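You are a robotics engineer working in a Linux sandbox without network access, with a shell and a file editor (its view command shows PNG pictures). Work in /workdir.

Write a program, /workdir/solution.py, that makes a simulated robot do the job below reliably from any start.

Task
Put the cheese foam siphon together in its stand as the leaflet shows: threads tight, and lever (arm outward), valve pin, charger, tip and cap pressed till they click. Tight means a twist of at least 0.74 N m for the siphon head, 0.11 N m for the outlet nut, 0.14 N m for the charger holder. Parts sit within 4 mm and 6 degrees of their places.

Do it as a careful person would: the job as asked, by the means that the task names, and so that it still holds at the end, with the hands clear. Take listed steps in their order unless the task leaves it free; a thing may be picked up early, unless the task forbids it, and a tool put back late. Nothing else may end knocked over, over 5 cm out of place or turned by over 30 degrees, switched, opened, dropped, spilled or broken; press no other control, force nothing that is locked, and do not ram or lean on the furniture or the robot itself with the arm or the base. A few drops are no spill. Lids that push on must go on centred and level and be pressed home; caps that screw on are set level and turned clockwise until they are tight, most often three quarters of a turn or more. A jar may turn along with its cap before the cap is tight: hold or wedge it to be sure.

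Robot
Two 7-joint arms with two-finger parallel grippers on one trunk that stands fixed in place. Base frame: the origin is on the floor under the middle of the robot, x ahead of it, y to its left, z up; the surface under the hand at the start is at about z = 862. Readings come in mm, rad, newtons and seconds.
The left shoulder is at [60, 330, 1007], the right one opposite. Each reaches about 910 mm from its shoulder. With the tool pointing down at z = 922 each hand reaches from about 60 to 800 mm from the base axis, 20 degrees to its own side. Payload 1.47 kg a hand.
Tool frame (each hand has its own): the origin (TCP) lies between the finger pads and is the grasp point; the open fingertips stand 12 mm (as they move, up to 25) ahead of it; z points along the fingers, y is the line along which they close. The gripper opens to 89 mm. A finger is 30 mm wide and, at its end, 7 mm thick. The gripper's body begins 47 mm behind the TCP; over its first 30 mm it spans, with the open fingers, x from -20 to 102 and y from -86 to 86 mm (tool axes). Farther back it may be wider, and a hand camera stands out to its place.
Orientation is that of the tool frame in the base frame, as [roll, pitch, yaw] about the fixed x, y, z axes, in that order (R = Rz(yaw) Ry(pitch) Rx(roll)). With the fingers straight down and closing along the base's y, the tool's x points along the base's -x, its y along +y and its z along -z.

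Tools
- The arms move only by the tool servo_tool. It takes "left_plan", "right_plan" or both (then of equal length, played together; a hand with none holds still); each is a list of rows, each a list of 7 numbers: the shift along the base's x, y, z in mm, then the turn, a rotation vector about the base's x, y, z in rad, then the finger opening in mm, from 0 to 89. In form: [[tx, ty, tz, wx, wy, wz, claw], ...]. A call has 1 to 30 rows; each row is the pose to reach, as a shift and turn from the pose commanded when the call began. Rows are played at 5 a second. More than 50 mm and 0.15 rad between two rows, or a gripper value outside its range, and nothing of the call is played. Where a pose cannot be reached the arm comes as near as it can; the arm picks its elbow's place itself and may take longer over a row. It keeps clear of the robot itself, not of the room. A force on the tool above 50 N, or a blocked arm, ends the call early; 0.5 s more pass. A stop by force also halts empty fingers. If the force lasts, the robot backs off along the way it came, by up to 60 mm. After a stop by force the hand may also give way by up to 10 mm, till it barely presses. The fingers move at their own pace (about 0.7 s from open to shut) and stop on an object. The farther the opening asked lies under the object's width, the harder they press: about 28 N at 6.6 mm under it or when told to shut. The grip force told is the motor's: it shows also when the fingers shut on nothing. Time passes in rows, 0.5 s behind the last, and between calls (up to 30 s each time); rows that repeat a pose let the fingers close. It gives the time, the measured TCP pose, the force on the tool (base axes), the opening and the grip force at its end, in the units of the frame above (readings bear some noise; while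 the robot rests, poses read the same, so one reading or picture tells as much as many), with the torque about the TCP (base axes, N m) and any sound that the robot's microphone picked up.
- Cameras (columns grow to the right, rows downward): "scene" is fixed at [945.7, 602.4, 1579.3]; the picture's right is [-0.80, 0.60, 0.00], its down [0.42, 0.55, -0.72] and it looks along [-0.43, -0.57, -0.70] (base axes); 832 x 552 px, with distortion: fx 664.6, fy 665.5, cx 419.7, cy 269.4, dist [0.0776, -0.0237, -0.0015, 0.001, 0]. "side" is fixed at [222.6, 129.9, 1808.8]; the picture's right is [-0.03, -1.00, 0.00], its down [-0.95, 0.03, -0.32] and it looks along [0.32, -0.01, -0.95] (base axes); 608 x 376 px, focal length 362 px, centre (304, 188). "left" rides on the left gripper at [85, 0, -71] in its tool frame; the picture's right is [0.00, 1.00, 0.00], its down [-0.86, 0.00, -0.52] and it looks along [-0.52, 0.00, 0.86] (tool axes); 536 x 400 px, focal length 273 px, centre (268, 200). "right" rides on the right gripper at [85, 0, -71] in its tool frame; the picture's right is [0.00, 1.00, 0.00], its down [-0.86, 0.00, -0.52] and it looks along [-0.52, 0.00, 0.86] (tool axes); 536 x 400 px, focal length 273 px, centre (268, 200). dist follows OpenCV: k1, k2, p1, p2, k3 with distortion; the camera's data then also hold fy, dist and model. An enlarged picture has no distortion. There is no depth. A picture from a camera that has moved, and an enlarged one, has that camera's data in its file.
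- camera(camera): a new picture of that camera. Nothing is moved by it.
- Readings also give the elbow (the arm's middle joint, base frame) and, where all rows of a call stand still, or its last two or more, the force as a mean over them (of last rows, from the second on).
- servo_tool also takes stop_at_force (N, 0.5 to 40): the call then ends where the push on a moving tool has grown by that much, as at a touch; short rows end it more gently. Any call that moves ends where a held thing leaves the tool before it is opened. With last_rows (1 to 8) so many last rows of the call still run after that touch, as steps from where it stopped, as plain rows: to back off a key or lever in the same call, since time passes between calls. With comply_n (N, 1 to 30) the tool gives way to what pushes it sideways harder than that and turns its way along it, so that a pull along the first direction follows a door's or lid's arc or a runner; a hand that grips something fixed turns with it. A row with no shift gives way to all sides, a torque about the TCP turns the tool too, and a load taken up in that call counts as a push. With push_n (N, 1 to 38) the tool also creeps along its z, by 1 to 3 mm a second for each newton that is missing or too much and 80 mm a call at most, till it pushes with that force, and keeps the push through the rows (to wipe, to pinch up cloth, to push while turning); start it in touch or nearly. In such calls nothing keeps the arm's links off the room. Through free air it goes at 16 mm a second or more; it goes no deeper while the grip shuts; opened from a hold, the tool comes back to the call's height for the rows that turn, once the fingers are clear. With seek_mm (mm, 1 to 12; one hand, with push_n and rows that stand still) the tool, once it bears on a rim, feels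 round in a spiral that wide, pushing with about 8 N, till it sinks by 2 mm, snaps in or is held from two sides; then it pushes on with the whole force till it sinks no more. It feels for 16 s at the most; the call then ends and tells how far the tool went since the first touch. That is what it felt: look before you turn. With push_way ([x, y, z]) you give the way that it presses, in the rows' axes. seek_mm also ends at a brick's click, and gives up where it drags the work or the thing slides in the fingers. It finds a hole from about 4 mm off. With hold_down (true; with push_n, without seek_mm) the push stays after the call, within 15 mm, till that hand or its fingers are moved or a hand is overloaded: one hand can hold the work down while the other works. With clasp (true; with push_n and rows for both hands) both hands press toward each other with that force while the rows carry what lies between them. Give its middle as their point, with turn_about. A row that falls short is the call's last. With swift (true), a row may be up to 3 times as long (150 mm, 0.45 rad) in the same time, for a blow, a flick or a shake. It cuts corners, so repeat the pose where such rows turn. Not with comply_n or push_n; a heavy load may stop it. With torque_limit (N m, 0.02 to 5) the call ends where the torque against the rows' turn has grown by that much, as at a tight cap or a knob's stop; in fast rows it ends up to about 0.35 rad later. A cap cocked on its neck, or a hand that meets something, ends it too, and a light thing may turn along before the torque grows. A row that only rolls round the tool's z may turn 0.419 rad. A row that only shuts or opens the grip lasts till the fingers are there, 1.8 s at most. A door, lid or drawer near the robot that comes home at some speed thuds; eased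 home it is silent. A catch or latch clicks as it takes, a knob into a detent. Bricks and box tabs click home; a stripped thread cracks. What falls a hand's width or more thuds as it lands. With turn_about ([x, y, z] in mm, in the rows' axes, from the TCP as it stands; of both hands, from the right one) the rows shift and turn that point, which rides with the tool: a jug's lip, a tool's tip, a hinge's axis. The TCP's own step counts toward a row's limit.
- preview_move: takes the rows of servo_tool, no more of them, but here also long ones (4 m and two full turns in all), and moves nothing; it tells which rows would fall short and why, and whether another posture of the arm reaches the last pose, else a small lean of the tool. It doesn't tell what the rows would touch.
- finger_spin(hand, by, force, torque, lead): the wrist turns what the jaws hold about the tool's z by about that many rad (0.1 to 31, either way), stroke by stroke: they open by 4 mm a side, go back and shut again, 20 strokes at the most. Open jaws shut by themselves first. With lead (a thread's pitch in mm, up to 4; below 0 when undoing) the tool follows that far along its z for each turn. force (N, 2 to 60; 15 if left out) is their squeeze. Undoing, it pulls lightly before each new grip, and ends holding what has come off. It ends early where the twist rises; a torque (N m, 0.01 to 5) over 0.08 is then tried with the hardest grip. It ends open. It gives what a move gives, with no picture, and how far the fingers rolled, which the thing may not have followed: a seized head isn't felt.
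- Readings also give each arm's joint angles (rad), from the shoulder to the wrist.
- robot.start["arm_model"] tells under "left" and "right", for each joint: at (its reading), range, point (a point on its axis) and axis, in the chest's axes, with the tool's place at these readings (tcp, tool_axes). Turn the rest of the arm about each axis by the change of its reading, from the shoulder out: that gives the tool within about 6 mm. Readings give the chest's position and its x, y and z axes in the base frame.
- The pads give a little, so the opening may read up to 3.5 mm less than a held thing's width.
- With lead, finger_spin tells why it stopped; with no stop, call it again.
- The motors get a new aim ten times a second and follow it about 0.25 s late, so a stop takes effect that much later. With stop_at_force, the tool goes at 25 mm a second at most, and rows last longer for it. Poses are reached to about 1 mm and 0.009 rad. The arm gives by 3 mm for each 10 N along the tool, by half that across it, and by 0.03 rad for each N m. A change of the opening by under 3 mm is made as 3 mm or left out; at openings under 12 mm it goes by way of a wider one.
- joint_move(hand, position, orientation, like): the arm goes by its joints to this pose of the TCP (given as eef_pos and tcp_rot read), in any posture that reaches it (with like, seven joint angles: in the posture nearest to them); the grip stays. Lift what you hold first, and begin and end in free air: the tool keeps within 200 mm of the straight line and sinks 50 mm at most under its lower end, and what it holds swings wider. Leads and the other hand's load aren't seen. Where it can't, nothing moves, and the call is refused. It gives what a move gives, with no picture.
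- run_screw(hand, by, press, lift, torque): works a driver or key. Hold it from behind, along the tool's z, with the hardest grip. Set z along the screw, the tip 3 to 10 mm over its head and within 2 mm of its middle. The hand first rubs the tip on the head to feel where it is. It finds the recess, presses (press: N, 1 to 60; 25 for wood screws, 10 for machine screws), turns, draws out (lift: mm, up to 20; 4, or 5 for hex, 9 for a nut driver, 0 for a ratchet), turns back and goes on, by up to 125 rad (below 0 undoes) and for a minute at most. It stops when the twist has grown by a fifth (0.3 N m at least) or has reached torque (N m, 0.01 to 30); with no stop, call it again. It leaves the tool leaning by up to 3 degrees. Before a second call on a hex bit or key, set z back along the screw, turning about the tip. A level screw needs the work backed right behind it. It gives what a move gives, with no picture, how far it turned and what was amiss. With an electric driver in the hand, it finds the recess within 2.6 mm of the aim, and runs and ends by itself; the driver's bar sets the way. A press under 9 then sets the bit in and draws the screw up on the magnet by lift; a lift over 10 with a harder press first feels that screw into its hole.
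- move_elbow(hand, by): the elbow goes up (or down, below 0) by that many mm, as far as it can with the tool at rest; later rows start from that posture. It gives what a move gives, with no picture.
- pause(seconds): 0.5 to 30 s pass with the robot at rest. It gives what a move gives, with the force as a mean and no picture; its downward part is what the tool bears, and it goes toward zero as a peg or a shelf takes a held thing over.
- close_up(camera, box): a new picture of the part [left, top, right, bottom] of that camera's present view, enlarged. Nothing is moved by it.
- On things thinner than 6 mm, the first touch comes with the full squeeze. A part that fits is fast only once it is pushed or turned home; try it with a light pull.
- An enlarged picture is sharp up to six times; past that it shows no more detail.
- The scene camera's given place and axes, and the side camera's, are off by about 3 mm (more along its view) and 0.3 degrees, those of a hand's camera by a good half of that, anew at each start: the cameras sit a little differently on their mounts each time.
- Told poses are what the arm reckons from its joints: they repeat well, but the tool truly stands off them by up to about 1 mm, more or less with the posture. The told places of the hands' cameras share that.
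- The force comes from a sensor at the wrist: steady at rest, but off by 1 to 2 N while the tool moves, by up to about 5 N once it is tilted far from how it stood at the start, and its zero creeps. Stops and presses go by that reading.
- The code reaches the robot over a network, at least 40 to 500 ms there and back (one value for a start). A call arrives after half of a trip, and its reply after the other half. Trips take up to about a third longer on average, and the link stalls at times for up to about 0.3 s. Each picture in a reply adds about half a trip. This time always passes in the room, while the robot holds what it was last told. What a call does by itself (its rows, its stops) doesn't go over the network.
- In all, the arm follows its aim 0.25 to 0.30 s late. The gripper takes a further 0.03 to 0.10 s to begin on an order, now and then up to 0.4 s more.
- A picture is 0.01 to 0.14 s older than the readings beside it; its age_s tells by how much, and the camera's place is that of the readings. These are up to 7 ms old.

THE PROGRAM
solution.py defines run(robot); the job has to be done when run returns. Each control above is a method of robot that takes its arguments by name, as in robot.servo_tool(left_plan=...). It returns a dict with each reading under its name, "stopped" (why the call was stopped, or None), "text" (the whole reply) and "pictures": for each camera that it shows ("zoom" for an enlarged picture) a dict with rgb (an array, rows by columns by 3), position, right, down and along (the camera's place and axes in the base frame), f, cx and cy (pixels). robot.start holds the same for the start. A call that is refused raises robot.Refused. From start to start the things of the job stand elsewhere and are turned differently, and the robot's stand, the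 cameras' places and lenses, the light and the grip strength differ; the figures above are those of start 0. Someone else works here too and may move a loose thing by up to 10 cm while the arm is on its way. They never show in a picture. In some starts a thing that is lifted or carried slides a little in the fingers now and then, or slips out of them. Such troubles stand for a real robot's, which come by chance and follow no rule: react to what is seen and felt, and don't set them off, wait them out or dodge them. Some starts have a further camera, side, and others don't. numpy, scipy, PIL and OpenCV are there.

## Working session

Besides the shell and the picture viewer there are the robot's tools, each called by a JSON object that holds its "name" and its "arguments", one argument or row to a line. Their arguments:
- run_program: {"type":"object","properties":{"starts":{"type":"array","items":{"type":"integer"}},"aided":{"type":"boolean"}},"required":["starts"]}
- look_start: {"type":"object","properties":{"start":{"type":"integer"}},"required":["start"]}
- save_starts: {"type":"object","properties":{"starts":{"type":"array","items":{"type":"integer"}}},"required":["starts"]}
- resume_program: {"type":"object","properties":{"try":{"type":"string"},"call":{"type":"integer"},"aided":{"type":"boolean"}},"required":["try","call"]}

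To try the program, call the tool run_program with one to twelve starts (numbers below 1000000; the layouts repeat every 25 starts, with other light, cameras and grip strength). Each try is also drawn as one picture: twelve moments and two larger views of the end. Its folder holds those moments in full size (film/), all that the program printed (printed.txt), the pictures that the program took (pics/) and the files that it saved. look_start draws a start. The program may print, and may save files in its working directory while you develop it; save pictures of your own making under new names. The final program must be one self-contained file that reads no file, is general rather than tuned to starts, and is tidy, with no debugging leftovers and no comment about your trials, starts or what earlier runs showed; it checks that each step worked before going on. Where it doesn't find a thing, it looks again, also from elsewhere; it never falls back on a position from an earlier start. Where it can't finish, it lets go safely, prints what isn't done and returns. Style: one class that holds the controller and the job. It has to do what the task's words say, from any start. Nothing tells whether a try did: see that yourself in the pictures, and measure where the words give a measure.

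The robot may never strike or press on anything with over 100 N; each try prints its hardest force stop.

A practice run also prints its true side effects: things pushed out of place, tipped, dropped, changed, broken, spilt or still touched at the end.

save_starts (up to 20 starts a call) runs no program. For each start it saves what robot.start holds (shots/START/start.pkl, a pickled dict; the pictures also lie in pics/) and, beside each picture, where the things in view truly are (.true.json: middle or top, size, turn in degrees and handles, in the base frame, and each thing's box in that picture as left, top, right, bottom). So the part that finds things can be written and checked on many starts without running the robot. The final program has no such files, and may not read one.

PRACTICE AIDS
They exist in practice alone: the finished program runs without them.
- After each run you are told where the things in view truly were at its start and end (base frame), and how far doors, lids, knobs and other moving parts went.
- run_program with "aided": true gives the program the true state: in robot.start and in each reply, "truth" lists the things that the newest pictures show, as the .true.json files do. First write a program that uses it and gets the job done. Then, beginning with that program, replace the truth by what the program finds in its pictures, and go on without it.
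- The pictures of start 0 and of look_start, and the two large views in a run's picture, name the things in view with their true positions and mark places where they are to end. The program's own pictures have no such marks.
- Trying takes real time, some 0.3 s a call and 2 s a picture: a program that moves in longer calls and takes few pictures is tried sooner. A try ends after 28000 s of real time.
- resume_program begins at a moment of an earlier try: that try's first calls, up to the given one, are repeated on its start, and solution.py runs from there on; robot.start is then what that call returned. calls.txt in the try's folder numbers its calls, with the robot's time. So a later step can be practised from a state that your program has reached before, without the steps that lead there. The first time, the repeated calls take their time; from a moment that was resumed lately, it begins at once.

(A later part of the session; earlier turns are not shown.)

```bash
cd /workdir && python dev/seq.py 066_start284 140 245; python dev/seq.py 066_start283 120 300 | head -60; cat src/2_plan.py
```

```text
J
#141 272s cam(335,-56,990).JJJJJ
#147 282s cam(605,-18,1028).SSSSSJJJ
#156 301s cam(472,7,1067).JJJJJ
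#162 309s cam(379,-74,1069).JJJSJJ
#169 320s cam(598,67,1021) p199>(532,10) SSSSSJJS
#178 335s cam(570,-79,1134) p208>(378,-166) JJ
#181 339s cam(463,49,1075) p212>(580,-616) JJJJJ
#187 349s cam(336,-56,1076) p218>(960,-284) SSSSSJJJJ
#197 365s cam(371,-114,1136) p229>(629,-112) JJ
#200 369s cam(513,5,1136) p232>(466,-253) SJ
#203 373s cam(804,5,1041) p235>(793,9) SSSSSJJS
#212 388s cam(517,-143,1166) p245>(462,-79) SJJ
#216 395s cam(409,-260,1081) p249>(745,323) JJJJ
#221 403s cam(619,-222,1081) p255>(94,213) SSSSSSSJSJ
#232 418s cam(552,-8,1143) p266>(418,-239) JJ
#235 422s cam(379,-73,1144) p270>(629,-163) JJJJ
#240 430s cam(486,-117,1098) p275>(490,-115) JJ
#243 434s cam(727,51,1240).
#244 434s cam(727,51,1242)..
J
#121 217s cam(345,71,991).JJJJJ
#127 228s cam(383,-34,990).SSSSSJJJ
#136 247s cam(484,-72,1034).JJ
#139 251s cam(388,72,1068).JJSJJJ
#146 262s cam(495,-247,1038) p175>(486,-202) SSSSSJJS
#155 279s cam(548,26,1151) p185>(460,131) JJ
#158 283s cam(481,-91,1075) p188>(596,559) JJJJJ
#164 294s cam(354,16,1076) p195>(977,239) SSSSSJJJJ
#174 310s cam(489,-46,1135) p206>(535,207) JJJJ
#179 319s cam(371,23,1101) p211>(727,151) JJSJJ
#185 330s cam(667,177,1014) p218>(583,190) SSSSSJJS
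#194 345s cam(587,35,1130) p228>(385,130) JJ
#197 349s cam(540,-91,1079) p231>(421,579) JJJJ
#202 356s cam(299,-2,1098) p236>(999,250) SSSSSSSJJJ
#213 373s cam(398,114,1144) p248>(647,22) JJ
#216 377s cam(491,-47,1143) p251>(536,212) JJSJJ
#222 387s cam(489,-44,1143) p258>(533,212) JJ
#225 393s cam(419,150,1144) p261>(621,-21) SJJ
#229 398s cam(613,279,1013) p265>(677,208) SSSSSJJS
#238 412s cam(475,150,1131).JJJ
#242 420s cam(372,20,1124) p279>(754,162) J
#244 422s cam(371,21,1123) p281>(760,162) SSSSSJJJJJJJSSSJJS
#263 458s cam(570,133,1137) p302>(428,-13) SSSSSSSSSSSSSSSSSSSSSSSSSSS
#291 506s cam(579,22,1148) p332>(421,135) JJSJJ
#297 515s cam(490,-46,1149) p338>(537,219) JJ
#300 520s cam(361,72,1117) p341>(766,73) 
    # ------------------------------------------------------------------ postures, clearance and paths

    def links(self, hand, joints):
        """The tool's pose and the places of elbow and wrist at these joint angles."""
        q = np.moveaxis(joints * JOINT_SIGNS[hand], -1, 0)
        elbow = shift(self.shoulder[hand]) @ turn(Z, q[0]) @ turn(Y, q[1]) @ turn(Z, q[2]) @ shift(UPPER_ARM)
        wrist = elbow @ turn(Y, q[3]) @ shift(FOREARM)
        return wrist @ turn(Z, q[4]) @ turn(Y, q[5]) @ shift(WRIST) @ turn(Z, q[6] + np.pi), place(elbow), place(wrist)

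    def posture(self, hand, tools, swing, flip):
        """Joint angles for the tool poses with the elbow swung so far, and their strain (inf: out of reach)."""
        upper, fore = size(UPPER_ARM), size(FOREARM)
        kinks = np.arctan2(UPPER_ARM[0], UPPER_ARM[2]), np.arctan2(-FOREARM[0], FOREARM[2])
        z = axis(tools)
        back = place(tools) - WRIST[2] * z - self.shoulder[hand]
        x6 = flip * unit(np.cross(np.cross(back - upper * Z, z), z))
        for _ in range(9):
            wrist = back - WRIST[0] * x6
            span, out = size(wrist)[..., None], unit(wrist)
            along = np.clip((upper ** 2 - fore ** 2 + span ** 2) / (2 * span), -upper, upper)
            up = unit(Z - out * out[..., 2:])
            bend = np.cos(swing) * up + np.sin(swing) * np.cross(out, up)
            elbow = along * out + np.sqrt(upper ** 2 - along ** 2) * bend
            y4, lower = np.cross(bend, out), unit(wrist - elbow)
            z4 = np.cos(kinks[1]) * lower + np.sin(kinks[1]) * np.cross(y4, lower)
            y6 = flip * unit(np.cross(z4, z))
            unsettled = size(np.cross(y6, z) - x6)
            x6 = unit(0.3 * x6 + np.cross(y6, z))
        x4 = np.cross(y4, z4)
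        q4 = sum(kinks) + np.arccos(np.clip(dot(unit(elbow), lower), -1, 1))
        x3 = np.cos(q4)[..., None] * x4 + np.sin(q4)[..., None] * z4
        z3 = np.cross(x3, y4)
        side = np.where(x3[..., 2] > 0, -1, 1)
        q = np.stack([bearing(side[..., None] * z3), side * np.arccos(np.clip(z3[..., 2], -1, 1)),
                      np.arctan2(side * y4[..., 2], -side * x3[..., 2]), q4,
                      np.arctan2(-dot(y6, x4), dot(y6, y4)), np.arctan2(dot(np.cross(z4, z), y6), dot(z4, z)),
                      np.arctan2(-dot(axis(tools, 0), y6), -dot(axis(tools, 0), x6))], -1) * JOINT_SIGNS[hand]
        spare = np.minimum(q - self.limits[hand][:, 0], self.limits[hand][:, 1] - q).min(-1)
        span = span[..., 0]
        strain = (0.5 * swing ** 2 + 4 * np.maximum(0.5 - spare, 0) + 4 * np.maximum(0.6 - abs(q[..., 5]), 0)
                  + np.maximum(span - 600, 0) / 25 + np.maximum(280 - span, 0) / 50
                  + 2 * np.maximum(q[..., 5] - 2.3, 0) + (q[..., 5] < 0) + 5 * np.maximum(-q[..., 5] - 0.7, 0)
                  + np.maximum(160 - size(wrist[..., :2]), 0) / 50
                  + np.maximum(-np.sign(self.shoulder[hand][1]) * wrist[..., 1] - wrist[..., 0] - 30, 0) / 80)
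        good = (unsettled < 0.02) & (spare > 0.12) & (span < 638) & (span > 210) & (abs(q[..., 5]) > 0.25)
        return q, np.where(good & (q[..., 5] < 2.7) & (elbow[..., 2] > 40), strain, np.inf)

    def balls(self, name):
        """Balls (x, y, z, radius) that fill a thing out, in its own frame."""
        if ("balls", name) not in self.cache:
            found = []
            for profile, local in self.pieces(name):
                for (r0, z0, _), (r1, z1, _) in zip(PROFILES[profile], PROFILES[profile][1:]):
                    if z1 <= z0:
                        continue
                    ball = min(r0, r1, (z1 - z0) / 2 + 0.5, 14)
                    for share in np.linspace(0, 1, 1 + int((z1 - z0) / max(ball, 3))):
                        height = z0 + ball - 0.5 + share * (z1 - z0 - 2 * ball + 1)
                        ring = np.interp(height, (z0, z1), (r0, r1)) - ball
                        points = ring * heading(circle(1 + int(2 * np.pi * ring / max(ball, 8)))) + height * Z
                        found += [(*p, ball) for p in carry(local, points)]
            for low, high, _ in BOXES.get(name, []):
                step, ball = (16, 12) if name == "leaflet" else (7, 2)
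                spans = [np.linspace(a + ball, b - ball, 1 + int((b - a) / step)) for a, b in zip(low, high)]
                found += [(*p, ball) for p in itertools.product(*spans)]
            self.cache["balls", name] = np.array(found)
        return self.cache["balls", name]

    def balls_at(self, name, pose):
        balls = self.balls(name)
        return np.c_[carry(pose, balls[:, :3]), balls[:, 3]]

    def arm_balls(self, hand, joints):
        """The tool's pose, and the middles and radii of balls round wrist, forearm and upper arm."""
        tool, elbow, wrist = self.links(hand, joints)
        middles = [place(tool) - 190 * axis(tool), place(tool) - 245 * axis(tool)]
        middles += [wrist + share * (elbow - wrist) for share in (0, 0.2, 0.4, 0.6, 0.8, 1)]
        middles += [(elbow + self.shoulder[hand]) / 2]
        return tool, np.stack(middles, -2), np.array([50, 60, 80, 75, 75, 80, 85, 85, 80])

    def obstacles(self, hand, ignore=()):
        """Balls round all that this hand has to keep clear of."""
        found = [self.balls_at(name, pose) for name, pose in {**self.lost, **self.poses}.items() if name not in ignore]
        found.append([(*(self.shoulder[h] - drop * Z), 75) for h in HANDS for drop in (0, 70, 140)])
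        other = OTHER[hand]
        if other not in ignore:
            tool, middles, radii = self.arm_balls(other, self.joints(other))
            points = np.concatenate([np.column_stack(grid(*np.linspace(*box, 3).T))
                                     for box in hand_boxes(self.opening(other))])
            points = carry(tool, np.r_[points, points * (1, -1, 1)])
            found += [np.c_[middles, radii], np.c_[points, np.full(len(points), 4)],
                      [(*carry(tool, -115 * Z), 55)]]
            if self.held[other]:
                found.append(self.balls_at(self.held[other][0], tool @ self.held[other][1]))
        return np.concatenate(found)

    def floor(self, points):
        """The height of mat or table under the points."""
        return np.where(self.mat_margin(points) > -2, MAT_Z, TABLE_Z)

    def block_top(self, points, margin):
        """The height of the drying block under those points that lie so far inside its steps' edges, else 0."""
        heights = np.zeros(points.shape[:-1])
        for low, high, _ in BOXES["block"] * ("block" in self.poses):
            local = carry(inverse(self.poses["block"]), points)
            heights[np.minimum(local - low, high - local)[..., :2].min(-1) > margin] = MAT_Z + high[2]
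        return heights

    def mat_margin(self, points):
        """How far inside the mat's edge the points lie."""
        return (MAT_HALF - abs((points - place(self.mat)) @ self.mat[:3, :2])).min(-1)

    def over_table(self, points):
        """Whether the points lie behind the table's front edge, which runs just before the mat's."""
        return carry(inverse(self.mat), points)[..., 0] > -MAT_HALF[0] - 8

    def hand_clearance(self, tools, opening, obstacles, load=None):
        """The room between the hand, with its load, and the obstacles or the table, up to 40 mm."""
        boxes = hand_boxes(opening)
        if load:
            balls = self.balls_at(*load)
            balls[:, 1] = abs(balls[:, 1])
            low, high = (balls[:, :3] - balls[:, 3:]).min(0), (balls[:, :3] + balls[:, 3:]).max(0)
            boxes = np.r_[boxes, [[low, high]]]
        corners = carry(tools, np.r_[box_corners(boxes), box_corners(boxes) * (1, -1, 1)])
        fingertips = np.arange(corners.shape[1]) % (8 * len(boxes)) < 16
        room = np.minimum((corners[..., 2] - self.floor(corners) + 9 * fingertips).min(-1) - 1, 40)
        low, high = corners.min((0, 1)), corners.max((0, 1))
        obstacles = obstacles[box_distance(obstacles[:, :3], np.array([[low, high]]))[:, 0] < obstacles[:, 3] + 40]
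        local = carry(inverse(tools), obstacles[:, :3])
        local[..., 1] = abs(local[..., 1])
        outside = np.maximum(boxes[:, 0].min(0) - local, local - boxes[:, 1].max(0)).max(-1)
        which, ball = np.nonzero(outside < obstacles[:, 3] + 40)
        np.minimum.at(room, which, box_distance(local[which, ball], boxes).min(1) - obstacles[ball, 3])
        return room

    def arm_clearance(self, hand, joints, obstacles):
        """The room between the arm's links and the obstacles or the table."""
        _, middles, radii = self.arm_balls(hand, joints)
        middles, radii = middles[:, :-1], radii[:-1]
        coarse = obstacles[(obstacles[:, 3] > 20) | (np.arange(len(obstacles)) % 5 == 0)]
        gaps = np.column_stack([np.minimum((cdist(points, coarse[:, :3]) - coarse[:, 3]).min(1), points[:, 2] - MAT_Z)
                                for points in middles.swapaxes(0, 1)])
        return (gaps - radii).min(-1)

    def rank(self, hand, routes, costs=0.0, opening=None, ignore=(), room=8.0, load=None, grasp=None, keep=100):
        """Rate routes (short runs of tool poses); returns (cost, index, first joint angles), best first.

        With grasp, a thing and some widths, the fingers also need room to close so far at the route's last poses.
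        """
        routes = routes[:, None] if routes.ndim == 3 else routes
        opening = self.opening(hand) if opening is None else opening
        solved = [self.posture(hand, routes, swing, flip) for swing in (0, -0.35, 0.35, -0.7, 0.7) for flip in (1, -1)]
        joints, strain = (np.stack(column, 1) for column in zip(*solved))
        cost = strain.max(-1) + np.reshape(costs, (-1, 1)) + 0.12 * size(joints[:, :, 0] - self.joints(hand))
        cost[abs(np.diff(joints[..., 3:], axis=2)).max((2, 3), initial=0) > 1.3] = np.inf
        order = np.argsort(cost.min(1))[:np.isfinite(cost.min(1)).sum()]
        obstacles = self.obstacles(hand, ignore)
        ranked = []
        for first in range(0, len(order), keep):
            batch = order[first:first + keep]
            if ranked and cost[batch[0]].min() > min(ranked)[0]:
                break
            gaps = np.min([self.hand_clearance(tools, opening, obstacles, load)
                           for tools in routes[batch].swapaxes(0, 1)], 0)
            if grasp:
                beside = self.obstacles(hand, (*ignore, grasp[0]))
                for pose, width in enumerate(grasp[1:], 1 - len(grasp)):
                    gaps = np.minimum(gaps, self.hand_clearance(routes[batch, pose], width, beside))
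            route, style = np.nonzero(np.isfinite(cost[batch]) & (gaps > room)[:, None])
            if len(route):
                chosen = joints[batch[route], style]
                arm = self.arm_clearance(hand, chosen.reshape(-1, 7), obstacles).reshape(len(route), -1).min(1)
                total = (cost[batch[route], style] + 1.5 * np.exp((room - gaps[route]) / (3 + abs(room)))
                         + np.exp(-np.maximum(arm, 0) / 15))
                ranked += [(c, i, tuple(q)) for c, i, q, gap in zip(total, batch[route], chosen[:, 0], arm) if gap > 3]
        return sorted(ranked)

    def foresee(self, hand, routes, ignore=(), **options):
        """Rate routes as they will be once the other hand is out of the way."""
        return self.rank(hand, routes, ignore=(*ignore, OTHER[hand]), **options)

    def effort(self, hand, routes, **options):
        return min(self.foresee(hand, routes, **options), default=[np.inf])[0]

    def clearance(self, hand, joints, obstacles):
        """The room round hand, load and arm at each set of joint angles."""
        tools = self.links(hand, joints)[0]
        return np.minimum(self.hand_clearance(tools, self.opening(hand), obstacles, self.held[hand]),
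                          self.arm_clearance(hand, joints, obstacles) + 12)

    def leg_cost(self, hand, start, end, obstacles):
        """The cost of a straight move of the joints, higher for a load near the mat's edge; inf if it is not clear."""
        path = np.linspace(start, end, 4 + int(abs(end - start).sum() / 0.09))
        points = place(self.links(hand, path)[0])
        gaps = self.clearance(hand, path, obstacles)
        needed = np.minimum(np.minimum(gaps[0] - 2 + 0.15 * size(points - points[0]),
                                       gaps[-1] - 2 + 0.15 * size(points - points[-1])), 22)
        if (gaps < needed).any() or points[:, 0].min() < min(150, *points[[0, -1], 0]) - 1:
            return np.inf
        margins = self.mat_margin(points)
        risk = np.mean(np.maximum(100 - margins, 0) ** 2) / 1200 if self.held[hand] else 0
        return 0.6 + abs(end - start).max() + risk * (0.3 + abs(end - start).max()) + max(-margins.min(), 0) / 1000

    def detours(self, hand, start, goal, extra):
        """Joint angles that a way from start to goal may pass through: the obvious ones and so many random ones."""
        nodes, random = [], np.random.default_rng(extra)
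        for joints in (start, goal, (start + goal) / 2):
            tool = self.links(hand, joints)[0]
            inward = unit((self.shoulder[hand] - place(tool)) * (1, 1, 0))
            high = max(MAT_Z + 320 - tool[2, 3], 110) * Z
            steps = [70 * Z, -80 * axis(tool), high / 2 + 40 * Z, high, high + 120 * inward, 50 * Z + 130 * inward]
            if self.held[hand]:
                ahead = (20 - carry(inverse(self.mat), place(tool))[0]) * axis(self.mat, 0)
                steps += [ahead + 30 * Z, ahead + high / 2 + 40 * Z]
            steps += list(random.normal(40 * Z, 80, (extra // 4, 3)))
            nodes += [self.follow(hand, joints, step) for step in steps]
        for one, two in random.choice(nodes, (extra, 2)):
            mixed = one + random.random(7) * (two - one) + random.normal(0, 0.3, 7)
            nodes.append(np.clip(mixed, *(self.limits[hand] + JOINT_SPARE).T))
        return nodes

    def find_path(self, hand, goal, extra):
        """Joint angles to pass through on a clear way to the goal's, or None."""
        nodes = [self.joints(hand), goal] + self.detours(hand, self.joints(hand), goal, extra)
        obstacles = self.obstacles(hand)
        gaps = self.clearance(hand, np.array(nodes), obstacles)
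        nodes = [node for i, node in enumerate(nodes) if i < 2 or gaps[i] > 18 and abs(node[5]) > 0.25]
        queue, settled = [(0.0, 0.0, True, [0])], set()
        while queue:
            _, cost, checked, path = heapq.heappop(queue)
            if path[-1] in settled:
                continue
            here = nodes[path[-1]]
            if not checked:
                cost += self.leg_cost(hand, nodes[path[-2]], here, obstacles)
                if np.isfinite(cost):
                    heapq.heappush(queue, (cost + abs(nodes[1] - here).max(), cost, True, path))
                continue
            if path[-1] == 1:
                return [nodes[i] for i in path[1:]]
            settled.add(path[-1])
            for i, node in enumerate(nodes):
                guess = cost + 0.6 + abs(node - here).max() + abs(nodes[1] - node).max()
                heapq.heappush(queue, (guess, cost, False, path + [i]))
        return None

    def follow(self, hand, joints, step):
        """Joint angles near to the given ones that shift the tool by about this step."""
        goal = shift(step) @ self.links(hand, joints)[0]
        low, high = (self.limits[hand] + JOINT_SPARE).T
        for _ in range(8):
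            tools = self.links(hand, joints + np.r_[np.zeros((1, 7)), 1e-4 * np.eye(7)])[0]
            misses = np.c_[(place(goal) - place(tools)) / 150,
                           Rotation.from_matrix(goal[:3, :3] @ tools[:, :3, :3].swapaxes(1, 2)).as_rotvec()]
            slopes = (misses[0] - misses[1:]) / 1e-4
            change = slopes @ np.linalg.solve(slopes.T @ slopes + 0.03 * np.eye(6), misses[0])
            joints = np.clip(joints + change / max(1, abs(change).max() / 0.3), low, high)
        return joints

    def swing(self, hand, joints):
        """Move the joints to these angles, in parts where the way is long or bent; tells whether they got there."""
        path = np.linspace(self.joints(hand), joints, 13)
        tools = self.links(hand, path)[0]
        points = place(tools)
        between = max(path[[6, 5, 7, 4, 8]], key=lambda angles: min(abs(angles[5]), 0.3))
        length = max(size(points - np.linspace(points[0], points[-1], len(path))).max() / 45,
                     abs(joints - path[0]).max() / 1.4)
        if length > (1 if abs(between[5]) > 0.25 else 3) or points[:, 2].min() < points[[0, -1], 2].min() - 35:
            return self.swing(hand, between) and self.swing(hand, joints)
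        try:
            reply = self.command("joint_move", hand=hand, position=points[-1].tolist(), like=joints.tolist(),
                                 orientation=angles(tools[-1]))
        except self.robot.Refused:
            if abs(joints - path[0]).max() > 0.8:
                return False
            reply = self.slide(hand, tools[-1], pace=10, stop_at_force=8)
        self.aimed[hand] = place(self.tool(hand))
        return (not reply["stopped"] and size(place(self.tool(hand)) - points[-1]) < 10
                and abs(self.joints(hand) - joints)[3:].max() < 0.6)

    def reach(self, hand, routes, costs=0.0, **options):
        """Go on a clear way to the first pose of the best route that can be reached; returns its index, or None."""
        ranked, loaded = self.rank(hand, routes, costs, **options), bool(self.held[hand])
        for choice, extra in ((0, 0), (2, 0), (0, 40), (6, 0), (1, 44), (15, 48), (40, 52), (90, 56), (0, 100)):
            path = choice < len(ranked) and self.find_path(hand, np.array(ranked[choice][2]), extra)
            if not path:
                continue
            arrived = all(self.swing(hand, joints) for joints in path)
            if self.holds(hand) != loaded:
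                break
            if size(self.force(hand)) > 16:
                self.nudge(hand, 30 * unit(self.force(hand)), pace=10)
                break
            if arrived:
                return ranked[choice][1]
        return None

    def park(self, hand, insist=True):
        """Take the hand out to its own side, clear of the work; if need be, the other hand makes way for it."""
        side = np.sign(self.shoulder[hand][1])
        angle, radius, lean = grid(side * np.array([0.2, 0.5, 0.8]), (300, 350), (0, 0.5))
        spots = self.shoulder[hand] + radius[:, None] * heading(angle) + 150 * Z
        if size(spots - place(self.tool(hand))).min() < 20:
            return
        tools = shift(spots) @ turn(Z, angle) @ turn(Y, -lean) @ turn(X, np.pi)
        if self.reach(hand, tools, abs(angle - 0.5 * side), load=self.held[hand]) is None and insist:
            self.park(OTHER[hand], False)
            self.park(hand, False)

    def set_jaws(self, hand, opening):
        """Bring the empty fingers to this opening, where nothing is in their way; tells whether they got there."""
        before, tools, obstacles = self.opening(hand), self.tool(hand)[None], self.obstacles(hand)
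        if self.claw[hand] == opening and abs(before - opening) < 2:
            return True
        gaps = [self.hand_clearance(tools, step, obstacles)[0] for step in np.linspace(before, opening, 9)]
        for crowded in (min(gaps) < min(gaps[0] - 1, 8), True):
            if crowded:
                self.park(hand)
            self.nudge(hand, claw=opening)
            if self.opening(hand) < opening + 5:
                return True
            self.nudge(hand, claw=before)
        return False

    def bring(self, routes, opening, **options):
        """Bring the hand that suits them better to the best of the routes; returns the hand and what reach returns."""
        hand = min(HANDS, key=lambda hand: self.effort(hand, routes, opening=opening, **options))
        self.park(OTHER[hand])
        return hand, self.reach(hand, routes, **options) if self.set_jaws(hand, opening) else None
```

```bash
cd /workdir && cat src/9_run.py; cat src/1_init.py; cat dev/mk; cat dev/stub_cycle.py
```

```text
    # ------------------------------------------------------------------ the job

    def choose_site(self):
        """Choose the stand's place: where it is, unless a hand can't work on the siphon from above there."""
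        here = place(self.poses["stand"])
        spots = np.r_[[here], self.mat_spots(10, -50)]
        lanes = np.linspace(here, spots, 7)[1:]
        near, far = self.spans(spots)
        costs = (np.maximum(near - EASY_REACH, 0) / 8 + np.maximum(370 - near, 0) / 30 + np.maximum(far - 600, 0) / 50
                 + size(spots - here) / 250 + np.maximum(130 - self.mat_margin(spots), 0) / 40)
        for name, pose in self.poses.items():
            gaps = np.array([self.gaps(points, name, pose)[0].min(1) - STAND_RADIUS for points in lanes])
            if name != "stand":
                costs += np.clip(1 - gaps[-1] / 50, 0, 1) + (gaps.min(0) < 8) * (0.5 if name in PARTS else 99)
        best = 0 if near[0] < EASY_REACH + 25 and far[0] < 720 else np.argmin(costs)
        self.site, self.lane = (spots[best], lanes[:, best]) if size(spots[best] - here) > 15 else (here, [])

    def in_the_way(self, name, margin):
        """Whether a part lies this near to the stand's lane, or would be hard to take from beside the siphon."""
        if len(self.lane) and self.gaps(self.lane, name, self.poses[name])[0].min() < STAND_RADIUS + margin:
            return True
        if name == "bottle":
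            return False
        self.poses["siphon"] = shift(self.site)
        cost = self.plan_pick(name, self.ways_down)[0]
        del self.poses["siphon"]
        return cost > EASY_PICK and cost > self.plan_pick(name, self.ways_down)[0] + 2

    def move_stand(self):
        """Carry the heavy stand along its lane, just clear of the mat; tells whether there was room to try."""
        tools, _, costs, _ = self.grips("stand", self.poses["stand"])
        way = self.site - place(self.poses["stand"])
        routes = shift(np.outer((0, 0, 0.33, 0.67, 1, 1), way)) @ tools[:, None] @ shift(0, 0, (-55, 0, 0, 0, 0, -45))
        plans = [(*plan, hand) for hand in HANDS
                 for plan in self.foresee(hand, routes, ("stand",), costs=costs, opening=89, room=3)[:1]]
        if not plans:
            return False
        _, index, _, hand = min(plans)
        if self.pick("stand", hand, index, 16):
            self.nudge(hand, (self.site - place(self.scene()["stand"])) * (X + Y), pace=5, stop_at_force=10)
            self.nudge(hand, -20 * Z, pace=1.5, stop_at_force=12)
            self.let_go(hand)
            if not self.examine("stand", shift(*place(self.poses["stand"])[:2], MAT_Z)):
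                del self.poses["stand"]
        return True

    def prepare(self):
        """Find everything, and give the stand a clear place within reach; tells whether the work can begin."""
        if not self.find_mat([self.develop(camera, self.lenses[camera]) for camera in ("scene", *HANDS)]):
            return False
        self.find_leaflet()
        self.hunt(SEARCH_ORDER)
        for hand in HANDS:
            if self.locate("stand"):
                self.park(OTHER[hand])
                self.calibrate(hand)
        margin = 8
        for attempt in range(8):
            if not self.locate("stand"):
                return False
            self.choose_site()
            for name in PARTS[1:]:
                if ((len(self.lane) or not attempt) and name in self.poses and self.locate(name)
                        and self.in_the_way(name, margin)):
                    self.relay(name)
            if not len(self.lane):
                break
            margin += 0 if self.move_stand() else 20
        self.built, self.done, self.lane = ["stand"], ["stand"], []
        return self.locate("stand")

    def fasten(self, name):
        """Make a part fast in the way that it needs; tells whether it is."""
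        if name in TIGHT:
            return self.screw(name)
        return name not in CLICKING or (name != "lever" or self.point_lever()) and self.press(name)

    def install(self, name):
        """Fetch a part, set it in, make it fast and check it; tells whether all that worked."""
        for _ in range(6):
            if name not in self.built:
                hand = self.fetch(name)
                if hand is None and name in self.poses and self.look_elsewhere(name):
                    continue
                if hand is None and (name in self.scene() or not self.fell_in(name)):
                    return False
                if hand and not self.set_in(hand):
                    continue
            fast = self.fasten(name)
            if name in self.built and self.sits(name) and fast:
                return True
        return False

    def withdraw(self):
        """Lay down or let go of what the hands still hold, and take them clear."""
        for hand in HANDS:
            if self.holds(hand):
                self.put_down(hand)
            elif self.opening(hand) > 3 and self.state[hand + "_grasp_force"] > 5:
                self.let_go(hand)
        for hand in HANDS:
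            self.park(hand)

    def work(self):
        if self.prepare():
            self.done.extend(itertools.takewhile(self.install, PARTS[1:]))

    def run(self):
        for step in (self.work, self.withdraw):
            try:
                step()
            except (self.robot.Refused, LookupError, ValueError) as trouble:
                print("Broken off:", repr(trouble))
        missing = [name for name in PARTS[1:] if name not in self.done]
        print("Not fitted: " + ", ".join(missing) if missing else "The siphon is put together.")


def run(robot):
    SiphonAssembler(robot).run()
class SiphonAssembler:
    """The controller of both arms and their cameras, and the job itself."""

    def __init__(self, robot):
        self.robot = robot
        self.state = dict(robot.start)
        model = robot.start["arm_model"]
        self.shoulder = {h: np.add(robot.start["chest position"], model[h]["point"][0]) for h in HANDS}
        self.limits = {h: np.array(model[h]["range"]) for h in HANDS}
        self.claw = {h: 89.0 for h in HANDS}
        self.aimed = {h: place(self.tool(h)) for h in HANDS}
        self.held = {h: None for h in HANDS}      # (part, its pose in the tool frame)
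        self.gripped = {}                         # the opening with which each hand took its part
        self.poses = {}                           # of the things that are not in a hand
        self.lost = {}                            # where to look first for parts that slipped or weren't seen
        self.unclear = []                         # spots where a part didn't show in the hand's own shade
        self.built = []                           # the parts that sit in the siphon
        self.done = []                            # those of them that are fast and checked
        self.misses = []                          # tool poses where a grip has failed
        self.clicks = 0
        self.mat = None
        self.site = None                          # where the stand is to be
        self.lane = []                            # points on its way there, while it isn't there yet
        self.lenses = dict(robot.start["pictures"])
        self.mount = {h: inverse(self.tool(h)) @ self.camera_pose(self.lenses[h]) for h in HANDS}
        self.mount_error = {h: np.zeros(3) for h in HANDS}
        self.mat_colour = {}
        self.cache = {}

    # ------------------------------------------------------------------ readings and plain moves

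    def command(self, control, **arguments):
        reply = getattr(self.robot, control)(**arguments)
        self.state.update(reply)
        self.clicks += bool(re.search("heard:.*(snap|click)", reply["text"]))
        return reply

    def tool(self, hand):
        pose = shift(self.state[hand + "_eef_pos"])
        pose[:3, :3] = Rotation.from_euler("xyz", self.state[hand + "_tcp_rot"]).as_matrix()
        return pose

    def joints(self, hand):
        return np.array(self.state[hand + "_joint angles"])

    def opening(self, hand):
        return float(np.clip(self.state[hand + "_gripper_width"], 0, 89))

    def force(self, hand):
        return np.array(self.state[hand + "_contact_force"])

    def nudge(self, hand, by=(0, 0, 0), rotation=(0, 0, 0), claw=None, pace=30.0, swing=0.14, rest=0, **options):
        """Shift and turn the tool along a straight line, by pace mm and swing rad a row at most."""
        if claw is not None:
            self.claw[hand] = float(np.clip(claw, 0, 89))
        count = int(np.clip(np.ceil(max(size(by) / pace, size(rotation) / swing)), 1, 30 - rest))
        rows = [[float(v) for v in np.r_[by, rotation] * min(i + 1, count) / count] + [self.claw[hand]]
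                for i in range(count + rest)]
        reply = self.command("servo_tool", **{hand + "_plan": rows}, **options)
        self.aimed[hand] = place(self.tool(hand)) if reply["stopped"] else self.aimed[hand] + by
        return reply

    def slide(self, hand, goal, **options):
        now = self.tool(hand)
        return self.nudge(hand, place(goal) - place(now), twist(now, goal), **options)

#!/bin/bash
# mk [experiment [run call]]: build solution.py (with dev hooks if an experiment is named; with the saved state of run at call)
cd /workdir; cat src/*.py > dev/sol.py
if [ -n "$1" ]; then cat dev/sol.py dev/hook.py dev/$1.py > solution.py; else cp dev/sol.py solution.py; fi
if [ -n "$2" ]; then python3 -c "
import pickle,base64,zlib
print('SNAP=%r'%base64.b64encode(zlib.compress(pickle.load(open('runs/$2/snaps.pkl','rb'))[$3])))" >> solution.py; fi
cat dev/sol.py dev/hook.py > dev/soldev.py
python3 -m py_compile solution.py && date
import numpy as np, time
def run(robot):
    rng=np.random.default_rng(SEED)
    def go(*rows,**k): return robot.servo_tool(right_plan=[[float(v) for v in r] for r in rows],**k)
    def truth(): return [(t['centre'],t['tilt']) for t in robot.camera(camera='left').get('truth',[]) if t['name'].split()[-1] in('sieve','gasket')]
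    t0=time.time(); log=[]
    for i in range(N):
        d=np.r_[rng.uniform(-.8,.8,2),rng.uniform(*UP),rng.uniform(-.03,.03,2),0]*(i>0)
        if i: go([*d,28])
        time.sleep(rng.uniform(0,.3))
        if SLOW:
            for w in SLOW: go([0]*6+[w])
        r=go([0]*6+[54])
        go([*-d,54]); r=go([0]*6+[28]); log.append('%.0f/%.0f'%(r['right_gripper_width'],r['right_grasp_force']))
        if r['right_grasp_force']<1 or r['right_gripper_width']>33 or i%10==9:
            t=truth(); log.append(str(t))
            if len(t)<2 or t[0][0][2]>1012 or t[1][0][2]>1022: print('UPSET at cycle',i,d.round(2)); break
    print(len(log),' '.join(log)[-700:],'real %.0f s'%(time.time()-t0))
```

```bash
cd /workdir && P=runs/066_start284/pics; python dev/mont.py tmp/m284.png 3 480 $P/235_zoom.png $P/245_zoom.png $P/249_zoom.png $P/255_zoom.png $P/266_zoom.png $P/270_zoom.png $P/275_zoom.png runs/066_start284/film/09_338s.png runs/066_start284/film/10_420s.png; cat dev/hook.py; cat src/8_fasten.py
```

```text
import time, pickle, traceback, sys
np.set_printoptions(precision=2,suppress=True,linewidth=170)
def truth_pose(n,t):
    c=np.array(t['centre'],float); a=np.radians(t['yaw']); H=t['size'][2]
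    if n=='leaflet': return shift(c[0],c[1],850)@turn(Z,a+np.pi/2)@shift(-95.5,0,0)@turn(Y,LEAFLET_LEAN)
    if t['tilt']<30 and n!='lever': return shift(c-H/2*Z)@turn(Z,a)
    if n=='lever': return shift(c)@turn(Z,a-np.radians(22.5)+np.pi)@turn(X,-np.pi/2)@shift(-12.7,0,5)
    a+={'nut':-np.pi/2,'pin':-np.pi/2,'charger':np.pi}.get(n,0)
    return shift(c)@turn(Z,a)@turn(Y,np.pi/2)@shift(0,0,-H/2)
class Dev(SiphonAssembler):
    verbose=False
    def __init__(s,robot):
        s.truth={}; s.snaps={}; s.n=0; s.calls=0; s.tag=''; s.t0=time.time(); s.tcall=0
        super().__init__(robot); s.jot(robot.start)
    def jot(s,r):
        for t in r.get('truth') or []:
            n=t['name'].split()[-1]; o=s.truth.get(n); s.truth[n]=t
            if o and n in getattr(s,'poses',{}) and size(np.subtract(o['centre'],t['centre']))>6 and size(s.middle(n)-t['centre'])>7: print('   MOVED',n,o['centre'],t['centre'],'tilt',t['tilt'],'call',s.calls)
    def tr(s,*names):
        for n in names:
            t=s.truth.get(n)
            if t: print('      truth',n,t['centre'],'yaw',t['yaw'],'tilt',t['tilt'],t['foot_top_z'])
    def snap(s):
        d={k:v for k,v in s.__dict__.items() if k not in('robot','state','cache','lenses','snaps')}
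        d['lenses']={c:dict(p,rgb=p['rgb'].shape) for c,p in s.lenses.items()}
        d['state']={k:v for k,v in s.state.items() if k.startswith(HANDS)}
        s.snaps[s.calls]=pickle.dumps(d)
    @classmethod
    def resumed(c,robot):
        import base64,zlib
        s=c.__new__(c); s.__dict__.update(pickle.loads(zlib.decompress(base64.b64decode(SNAP))))
        for p in s.lenses.values(): p['rgb']=np.zeros(p['rgb'],np.uint8)
        s.robot=robot; s.state=dict(robot.start); s.cache={}; s.snaps={}; s.t0=time.time(); s.tcall=0; s.jot(robot.start)
        return s
    def peek(s,*names):
        s.command('camera',camera='scene'); s.tr(*names)
    def measure(s,name,pose,spread,views):
        p=SEATS[name][0]; b=s.poses[p]; s.sc=[]; q,score=super().measure(name,pose,spread,views); sc=np.reshape(s.sc,(-1,2))[-len(views):]
        print('   measure',name,[v['id'] for v in views],'score %.2f'%np.sort(sc,0)[-2:].mean(0).min(),'part moved',s.middle(name,q)-s.middle(name,pose),twist(pose,q),'siphon moved',place(s.poses[p]-b),twist(b,s.poses[p])[2:],'offset',*s.offset(name,q),s.err(name,q),s.err(p,s.poses[p]),*sc.T)
        return q,score
    sc=[]
    def sight(s,*a):
        g=super().sight(*a); s.sc=s.sc[-20:]+[g['score']]; return g
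    def gather(s,hand,name,*a):
        s.tag='set'+name; return super().gather(hand,name,*a)
    def command(s,control,**k):
        s.snap(); t=time.time(); s.calls+=1
        try: r=super().command(control,**k)
        except s.robot.Refused as e:
            print('#%d REFUSED'%s.calls,control,k.get('hand'),np.array(k.get('position',0)),e); s.calls-=1; raise
        s.jot(r); s.tcall+=time.time()-t
        if control in('camera','close_up'):
            if 'heard' in r['text']: print('#%d'%s.calls,control,re.findall('heard.*',r['text']))
            return r
        h=k.get('hand') or ('left' if 'left_plan' in k else 'right')
        extra=[l[:230] for l in r['text'].split('\n') if not l.startswith(('clock','chest','left_','right_','left joints allow','right joints allow'))]
        f=sys._getframe(1); who=[]
        while f and len(who)<3:
            if f.f_code.co_name not in('nudge','slide','swing','<genexpr>','reach','command','wrapper'): who.append(f.f_code.co_name)
            f=f.f_back
        o={a:(round(b,2) if isinstance(b,float) else b) for a,b in k.items() if not a.endswith('plan') and a not in('like','position','orientation','hand','push_way','turn_about')}
        if control=='joint_move':
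            d=abs(s.joints(h)-k['like']).max()
            print('#%d t%.0f %s %s jm'%(s.calls,r['clock'],'<'.join(who[:2]),h[0]),np.array(k['position']).round(),'q',s.joints(h).round(1),'DEV %.2f'%d if d>0.25 else '',*extra)
        else:
            F=lambda v,d=1:','.join('%g'%(round(float(x),d)+0) for x in v)
            row=k[h+'_plan'][-1] if control=='servo_tool' else None
            print('#%d t%.0f %s %s'%(s.calls,r['clock'],'<'.join(who[:2]),h[0]),'%s r%.2f c%.0f'%(F(row[:3]),size(np.array(row[3:6])),row[6]) if row else control,*['%s=%s'%(a[:4],b) for a,b in o.items()],'->',F(r[h+'_eef_pos']),'F',F(r[h+'_contact_force']),'M',F(r[h+'_ft_torque'],2),'w%g g%.0f'%(r[h+'_gripper_width'],r[h+'_grasp_force']),'(%.0fs)'%(time.time()-t),*[e.replace('the force on the tool changed by as much as was asked','touch').replace("; the commanded pose now lies on the row's line, as far along as the tool got",'') for e in extra])
        return r
    def develop(s,camera,picture):
        v=super().develop(camera,picture); s.n+=1; v['id']=s.n
        d=dict(v,truth=dict(s.truth),poses=dict(s.poses),held=dict(s.held),mat=s.mat,built=list(s.built),mount_error=dict(s.mount_error),mat_colour=dict(s.mat_colour))
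        d['rgb']=cv2.imencode('.png',v['rgb'])[1]
        pickle.dump(d,open('v%03d_%s_%s.pkl'%(s.n,camera,s.tag),'wb'))
        return v
    def err(s,n,pose):
        t=s.truth.get(n)
        if not t: return ''
        c=carry(pose,np.array([12.3,0,-5.3]) if n=='lever' else np.array([0,0,162.]) if n=='leaflet' else t['size'][2]/2*Z)
        return 'err %s tilt %.0f/%d'%((c-t['centre']).round(1),np.degrees(np.arccos(np.clip(pose[2,2],-1,1))),t['tilt'])
    def note(s,g,n):
        ok=super().note(g,n)
        if 'pose' not in g: print('   NOT seen',g); return ok
        print('   seen' if ok else '   NOT seen',g['name'],'v%s'%g.get('view',{}).get('id'),'worth %.2f score %.2f shown %.2f'%(g['worth'],g['score'],g['shown']),s.middle(g['name'],g['pose']).round(1),s.err(g['name'],g['pose']))
        return ok
    def close_look(s,c,n,p):
        s.tag=n; return super().close_look(c,n,p)
    def scan(s,c):
        s.tag='scan'; return super().scan(c)
for _m in 'work move_stand point_lever install relay put_down fetch pick line_up lower set_in screw press sits hunt calibrate turn_siphon examine plan_pick steady crown turn_over'.split():
    def wrapper(s,*a,_m=_m):
        if _m in('install','relay'): print('=====' if _m=='install' else '~~~~~',a[0],'call',s.calls,'real %.0f'%(time.time()-s.t0))
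        n=a[0] if a and isinstance(a[0],str) else ''
        if n in HANDS and s.held[n]: n=s.held[n][0]
        try: r=getattr(SiphonAssembler,_m)(s,*a)
        except Exception:
            if _m=='work': traceback.print_exc(file=sys.stdout)
            raise
        if _m=='work': return
        if _m!='plan_pick' or sys._getframe(1).f_code.co_name!='put_down': print('  >',_m,n,bool(r) if isinstance(r,dict) else r,'FAILED' if not r else '',s.mount_error[n] if _m=='calibrate' else '')
        if _m in('lower','sits','press','put_down'): s.peek(n)
        return r
    setattr(Dev,_m,wrapper)
def finish(s):
    s.snap(); pickle.dump(s.snaps,open('snaps.pkl','wb'))
    import resource; print('real %.0f s, in calls %.0f s, cpu %.0f s, pictures %d, %d MB'%(time.time()-s.t0,s.tcall,time.process_time(),s.n,resource.getrusage(0).ru_maxrss/1000)); print(' '*2400)
    # ------------------------------------------------------------------ screwing and pressing

    def holds_on_bottle(self, name):
        """Routes to hold the bottle from the side, and the options to rate them with."""
        height, lean, depth, spin = grid((58, 70, 82, 94), (1.25, 1.42, 1.57), (7, 12), circle(36))
        grips = (shift(place(self.poses["bottle"])) @ shift(0, 0, height) @ turn(Z, spin) @ turn(Y, -lean)
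                 @ turn(X, np.pi) @ shift(0, 0, depth - tip_ahead(WIDTHS["bottle"])))
        camera = carry(grips, box_corners(hand_boxes(0)[8:9])) - place(self.crowns(name)[0])
        swept = np.stack([0 * camera[..., 0], size(camera[..., :2]), -camera[..., 2]], -1).reshape(-1, 3)
        gaps = box_distance(swept, hand_boxes(WIDTHS[name] + 10)).reshape(len(grips), -1).min(1)
        return grips[:, None] @ shift(0, 0, (-70, -35, 0)), {
            "costs": np.clip(6 - gaps, 0, 15) / 3 + 2 / depth, "opening": 89, "room": 4, "ignore": ("bottle",)}

    def steady(self, hand, name):
        """Hold the bottle while a part is screwed on; tells whether the hand has it."""
        routes, options = self.holds_on_bottle(name)
        self.set_jaws(hand, 89)
        index = self.reach(hand, routes, **options)
        if index is None:
            return False
        self.slide(hand, routes[index, -1], pace=5, stop_at_force=6)
        self.nudge(hand, claw=0)
        return abs(self.opening(hand) - WIDTHS["bottle"]) < 4

    def crowns(self, name):
        """Tool poses to turn a built part from above."""
        level = CROWN[name] + tip_ahead(WIDTHS[name])
        return shift(place(self.poses[name]) + level * Z) @ turn(Z, circle(24)) @ turn(X, np.pi)

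    def crown(self, hand, name, stroke):
        """Put the open fingers round a built part from above; returns how much of the stroke there is room for."""
        if not self.set_jaws(hand, WIDTHS[name] + 10):
            return 0
        for angle in (stroke, stroke / 2, stroke / 4):
            steps = np.r_[shift(0, 0, [-45]), turn(Z, np.linspace(0, -1.05 * angle, 9))]
            index = self.reach(hand, self.crowns(name)[:, None] @ steps, ignore=(name, *PARTS[1:5]), room=-4)
            if index is not None:
                goal = self.crowns(name)[index]
                self.slide(hand, goal @ shift(0, 0, -30))
                self.centre(hand, name)
                goal[:2, 3] = self.poses[name][:2, 3]
                return 0 if self.slide(hand, goal, pace=5, stop_at_force=6)["stopped"] else angle
        return 0

    def centre(self, hand, name):
        """See from this hand just where a built part stands; tells whether it is seen."""
        group = {other: self.poses[other] for other in (name, *self.built[3:])}
        view = self.close_look(hand, name, group[name])
        sighting = self.sight(view, group, np.diag([2, 2, 0.1, 0.002, 0.002, 0.06]))
        if sighting["score"] > 0.3:
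            self.move_built(name, sighting["pose"])
        return sighting["score"] > 0.3

    def torque(self, hand):
        return self.state[hand + "_ft_torque"][2]

    def roll(self, hand, angle, **options):
        """Roll the downward tool round its own z; the angle counts as seen from above."""
        return self.nudge(hand, rotation=angle * Z, **{"swing": 0.4, **options})

    def wind(self, hand, name, stroke):
        """Turn the part between the fingers clockwise, stroke by stroke, till it is tight; tells whether it is."""
        start, gap = self.joints(hand)[6], self.opening(hand)
        for count in range(1, int(36 / -stroke)):
            idle = self.torque(hand)
            self.nudge(hand, claw=0)
            reply = self.roll(hand, stroke, by=0.35 * stroke * Z, swing=0.4 if count * stroke > -12 else 0.2,
                              torque_limit=max(0.3 * TIGHT[name], 0.1))
            twists = [self.torque(hand)]
            if reply["stopped"] or twists[0] - idle > 0.08:
                while len(twists) < 16 and twists[-1] - idle < 1.2 * TIGHT[name] + 0.05:
                    self.roll(hand, -0.03)
                    twists.append(self.torque(hand))
            self.nudge(hand, claw=gap)
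            reached = max(twists) - (idle + self.torque(hand)) / 2
            if reached > 1.05 * TIGHT[name] + 0.03:
                print(f"The {name} is tight at {reached:.2f} N m.")
                return True
            self.roll(hand, (self.joints(hand)[6] - start) * JOINT_SIGNS[hand][6])
        return False

    def screw(self, name):
        """Screw a part tight with one hand while the other holds the bottle; tells whether it is tight."""
        routes, options = self.holds_on_bottle(name)
        hand = min(HANDS, key=lambda hand: self.effort(OTHER[hand], routes, **options)
                   + self.effort(hand, shift(45 * Z) @ self.crowns(name), ignore=self.built))
        self.park(hand)
        stroke = self.steady(OTHER[hand], name) and self.crown(hand, name, STROKE)
        tight = stroke and self.wind(hand, name, stroke)
        self.nudge(hand, 45 * Z, pace=15)
        self.let_go(OTHER[hand], 70)
        return tight and (name != "head" or self.read_turn(hand))

    def read_turn(self, hand):
        """See how the head's bosses stand, from this hand or else from aside; tells whether they are seen."""
        if self.fit_turn([self.close_look(hand, "head", self.poses["head"])], circle(24)):
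            return True
        for looker in (OTHER[hand], hand):
            self.park(OTHER[looker])
            views = self.gather(looker, "head", self.middle("head"), self.extent("head")[1] + 12, [], 2)
            if views and self.fit_turn(views, circle(24)):
                return True
        return False

    def turn_siphon(self, hand, angle):
        """Turn head and bottle in the stand with this hand; tells whether they stand as wanted."""
        room = self.crown(hand, "head", angle / np.ceil(abs(angle) / 2))
        if not room:
            return False
        count = round(angle / room)
        gap = self.opening(hand)
        for stroke in range(count):
            if stroke:
                self.nudge(hand, rotation=-angle / count * Z)
            self.nudge(hand, claw=0)
            self.nudge(hand, rotation=angle / count * Z)
            self.nudge(hand, claw=gap)
        self.poses["head"] = self.poses["head"] @ turn(Z, angle)
        self.nudge(hand, 55 * Z)
        return self.read_turn(hand)

    def face(self, hand, within):
        """Turn the siphon so that this hand can set the lever on, and the outlet is easy to get at."""
        routes, options = self.ways_in("lever", within)
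        head = self.poses["head"]
        outlet_away = np.cos(bearing(-axis(head, 0)) + circle(24) - bearing(place(head)))
        index = self.foresee(hand, routes, costs=0.5 * outlet_away + 0.4 * (circle(24) > 0), **options)[0][1]
        if index:
            nearer = min(HANDS, key=lambda hand: size(self.shoulder[hand] - place(head)))
            self.park(OTHER[nearer])
            self.turn_siphon(nearer, wrap(circle(24)[index]))

    def lever_swings(self, beyond):
        """Routes that take the loose lever from above and swing its arm outward, and by this angle beyond."""
        grips = shift(28.5, 0, tip_ahead(8) - 5) @ turn(Z, circle(2)) @ turn(X, np.pi)
        start, goal = self.poses["lever"] @ grips, self.seat("lever") @ turn(Z, beyond) @ grips
        return np.stack([shift(45 * Z) @ start, start, goal], 1)

    def point_lever(self):
        """See whether the loose lever's arm points outward, and swing it there if not; tells whether it does."""
        beyond, swung = 0.0, False
        for allowed in (0.03, 0.04, 0.05, 0.06, 0.07):
            if self.sits("lever") is None:
                break
            short = self.offset("lever", self.poses["lever"])[1][2]
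            if abs(short) < allowed:
                return True
            beyond = np.clip(beyond + 0.7 * short * swung, -0.15, 0.15)
            hand, index = self.bring(self.lever_swings(beyond), 26, ignore=("lever",), room=0)
            if index is None:
                break
            self.centre(hand, "head")
            _, start, goal = self.lever_swings(beyond)[index]
            swung = not self.slide(hand, start, pace=5, stop_at_force=5)["stopped"]
            if swung:
                self.nudge(hand, claw=0)
                self.slide(hand, goal, pace=2, swing=0.07, torque_limit=0.5)
            self.let_go(hand)
        return False

    def press(self, name):
        """Press a part home from above with shut fingers; tells whether it bears a hard push down on its seat."""
        top = place(self.seat(name)) + (PROFILES[name][-1][1] + tip_ahead(0)) * Z
        spin, aside = grid(circle(24), (0, -8, 8))
        tools = shift(top) @ turn(Z, spin) @ turn(X, np.pi) @ shift(aside, 0, 0)
        routes = shift(0, 0, (45, 0)) @ tools[:, None]
        hand, index = self.bring(routes, 0, costs=abs(aside) / 30, ignore=(name,), room=1)
        if index is None:
            return False
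        before = place(self.seat(name))
        self.centre(hand, "head")
        goal = shift(place(self.seat(name)) - before) @ tools[index]
        self.slide(hand, shift((SEATS[name][3] + 2) * Z) @ goal, pace=5, stop_at_force=5)
        self.nudge(hand, (goal[2, 3] - 2 - self.tool(hand)[2, 3]) * Z, pace=1.5, stop_at_force=4)
        for push in (14, 26, 38):
            self.nudge(hand, rest=5, push_n=push)
        home = self.force(hand)[2] > 33 and self.tool(hand)[2, 3] < goal[2, 3] + (4 if self.clicks else 1.5)
        if home:
            print(f"The {name} is pressed home, {'with' if self.clicks else 'without'} a click.")
        self.nudge(hand, (SEATS[name][3] + 35 + 0.7 * self.force(hand)[2]) * Z, pace=15)
        return home
```

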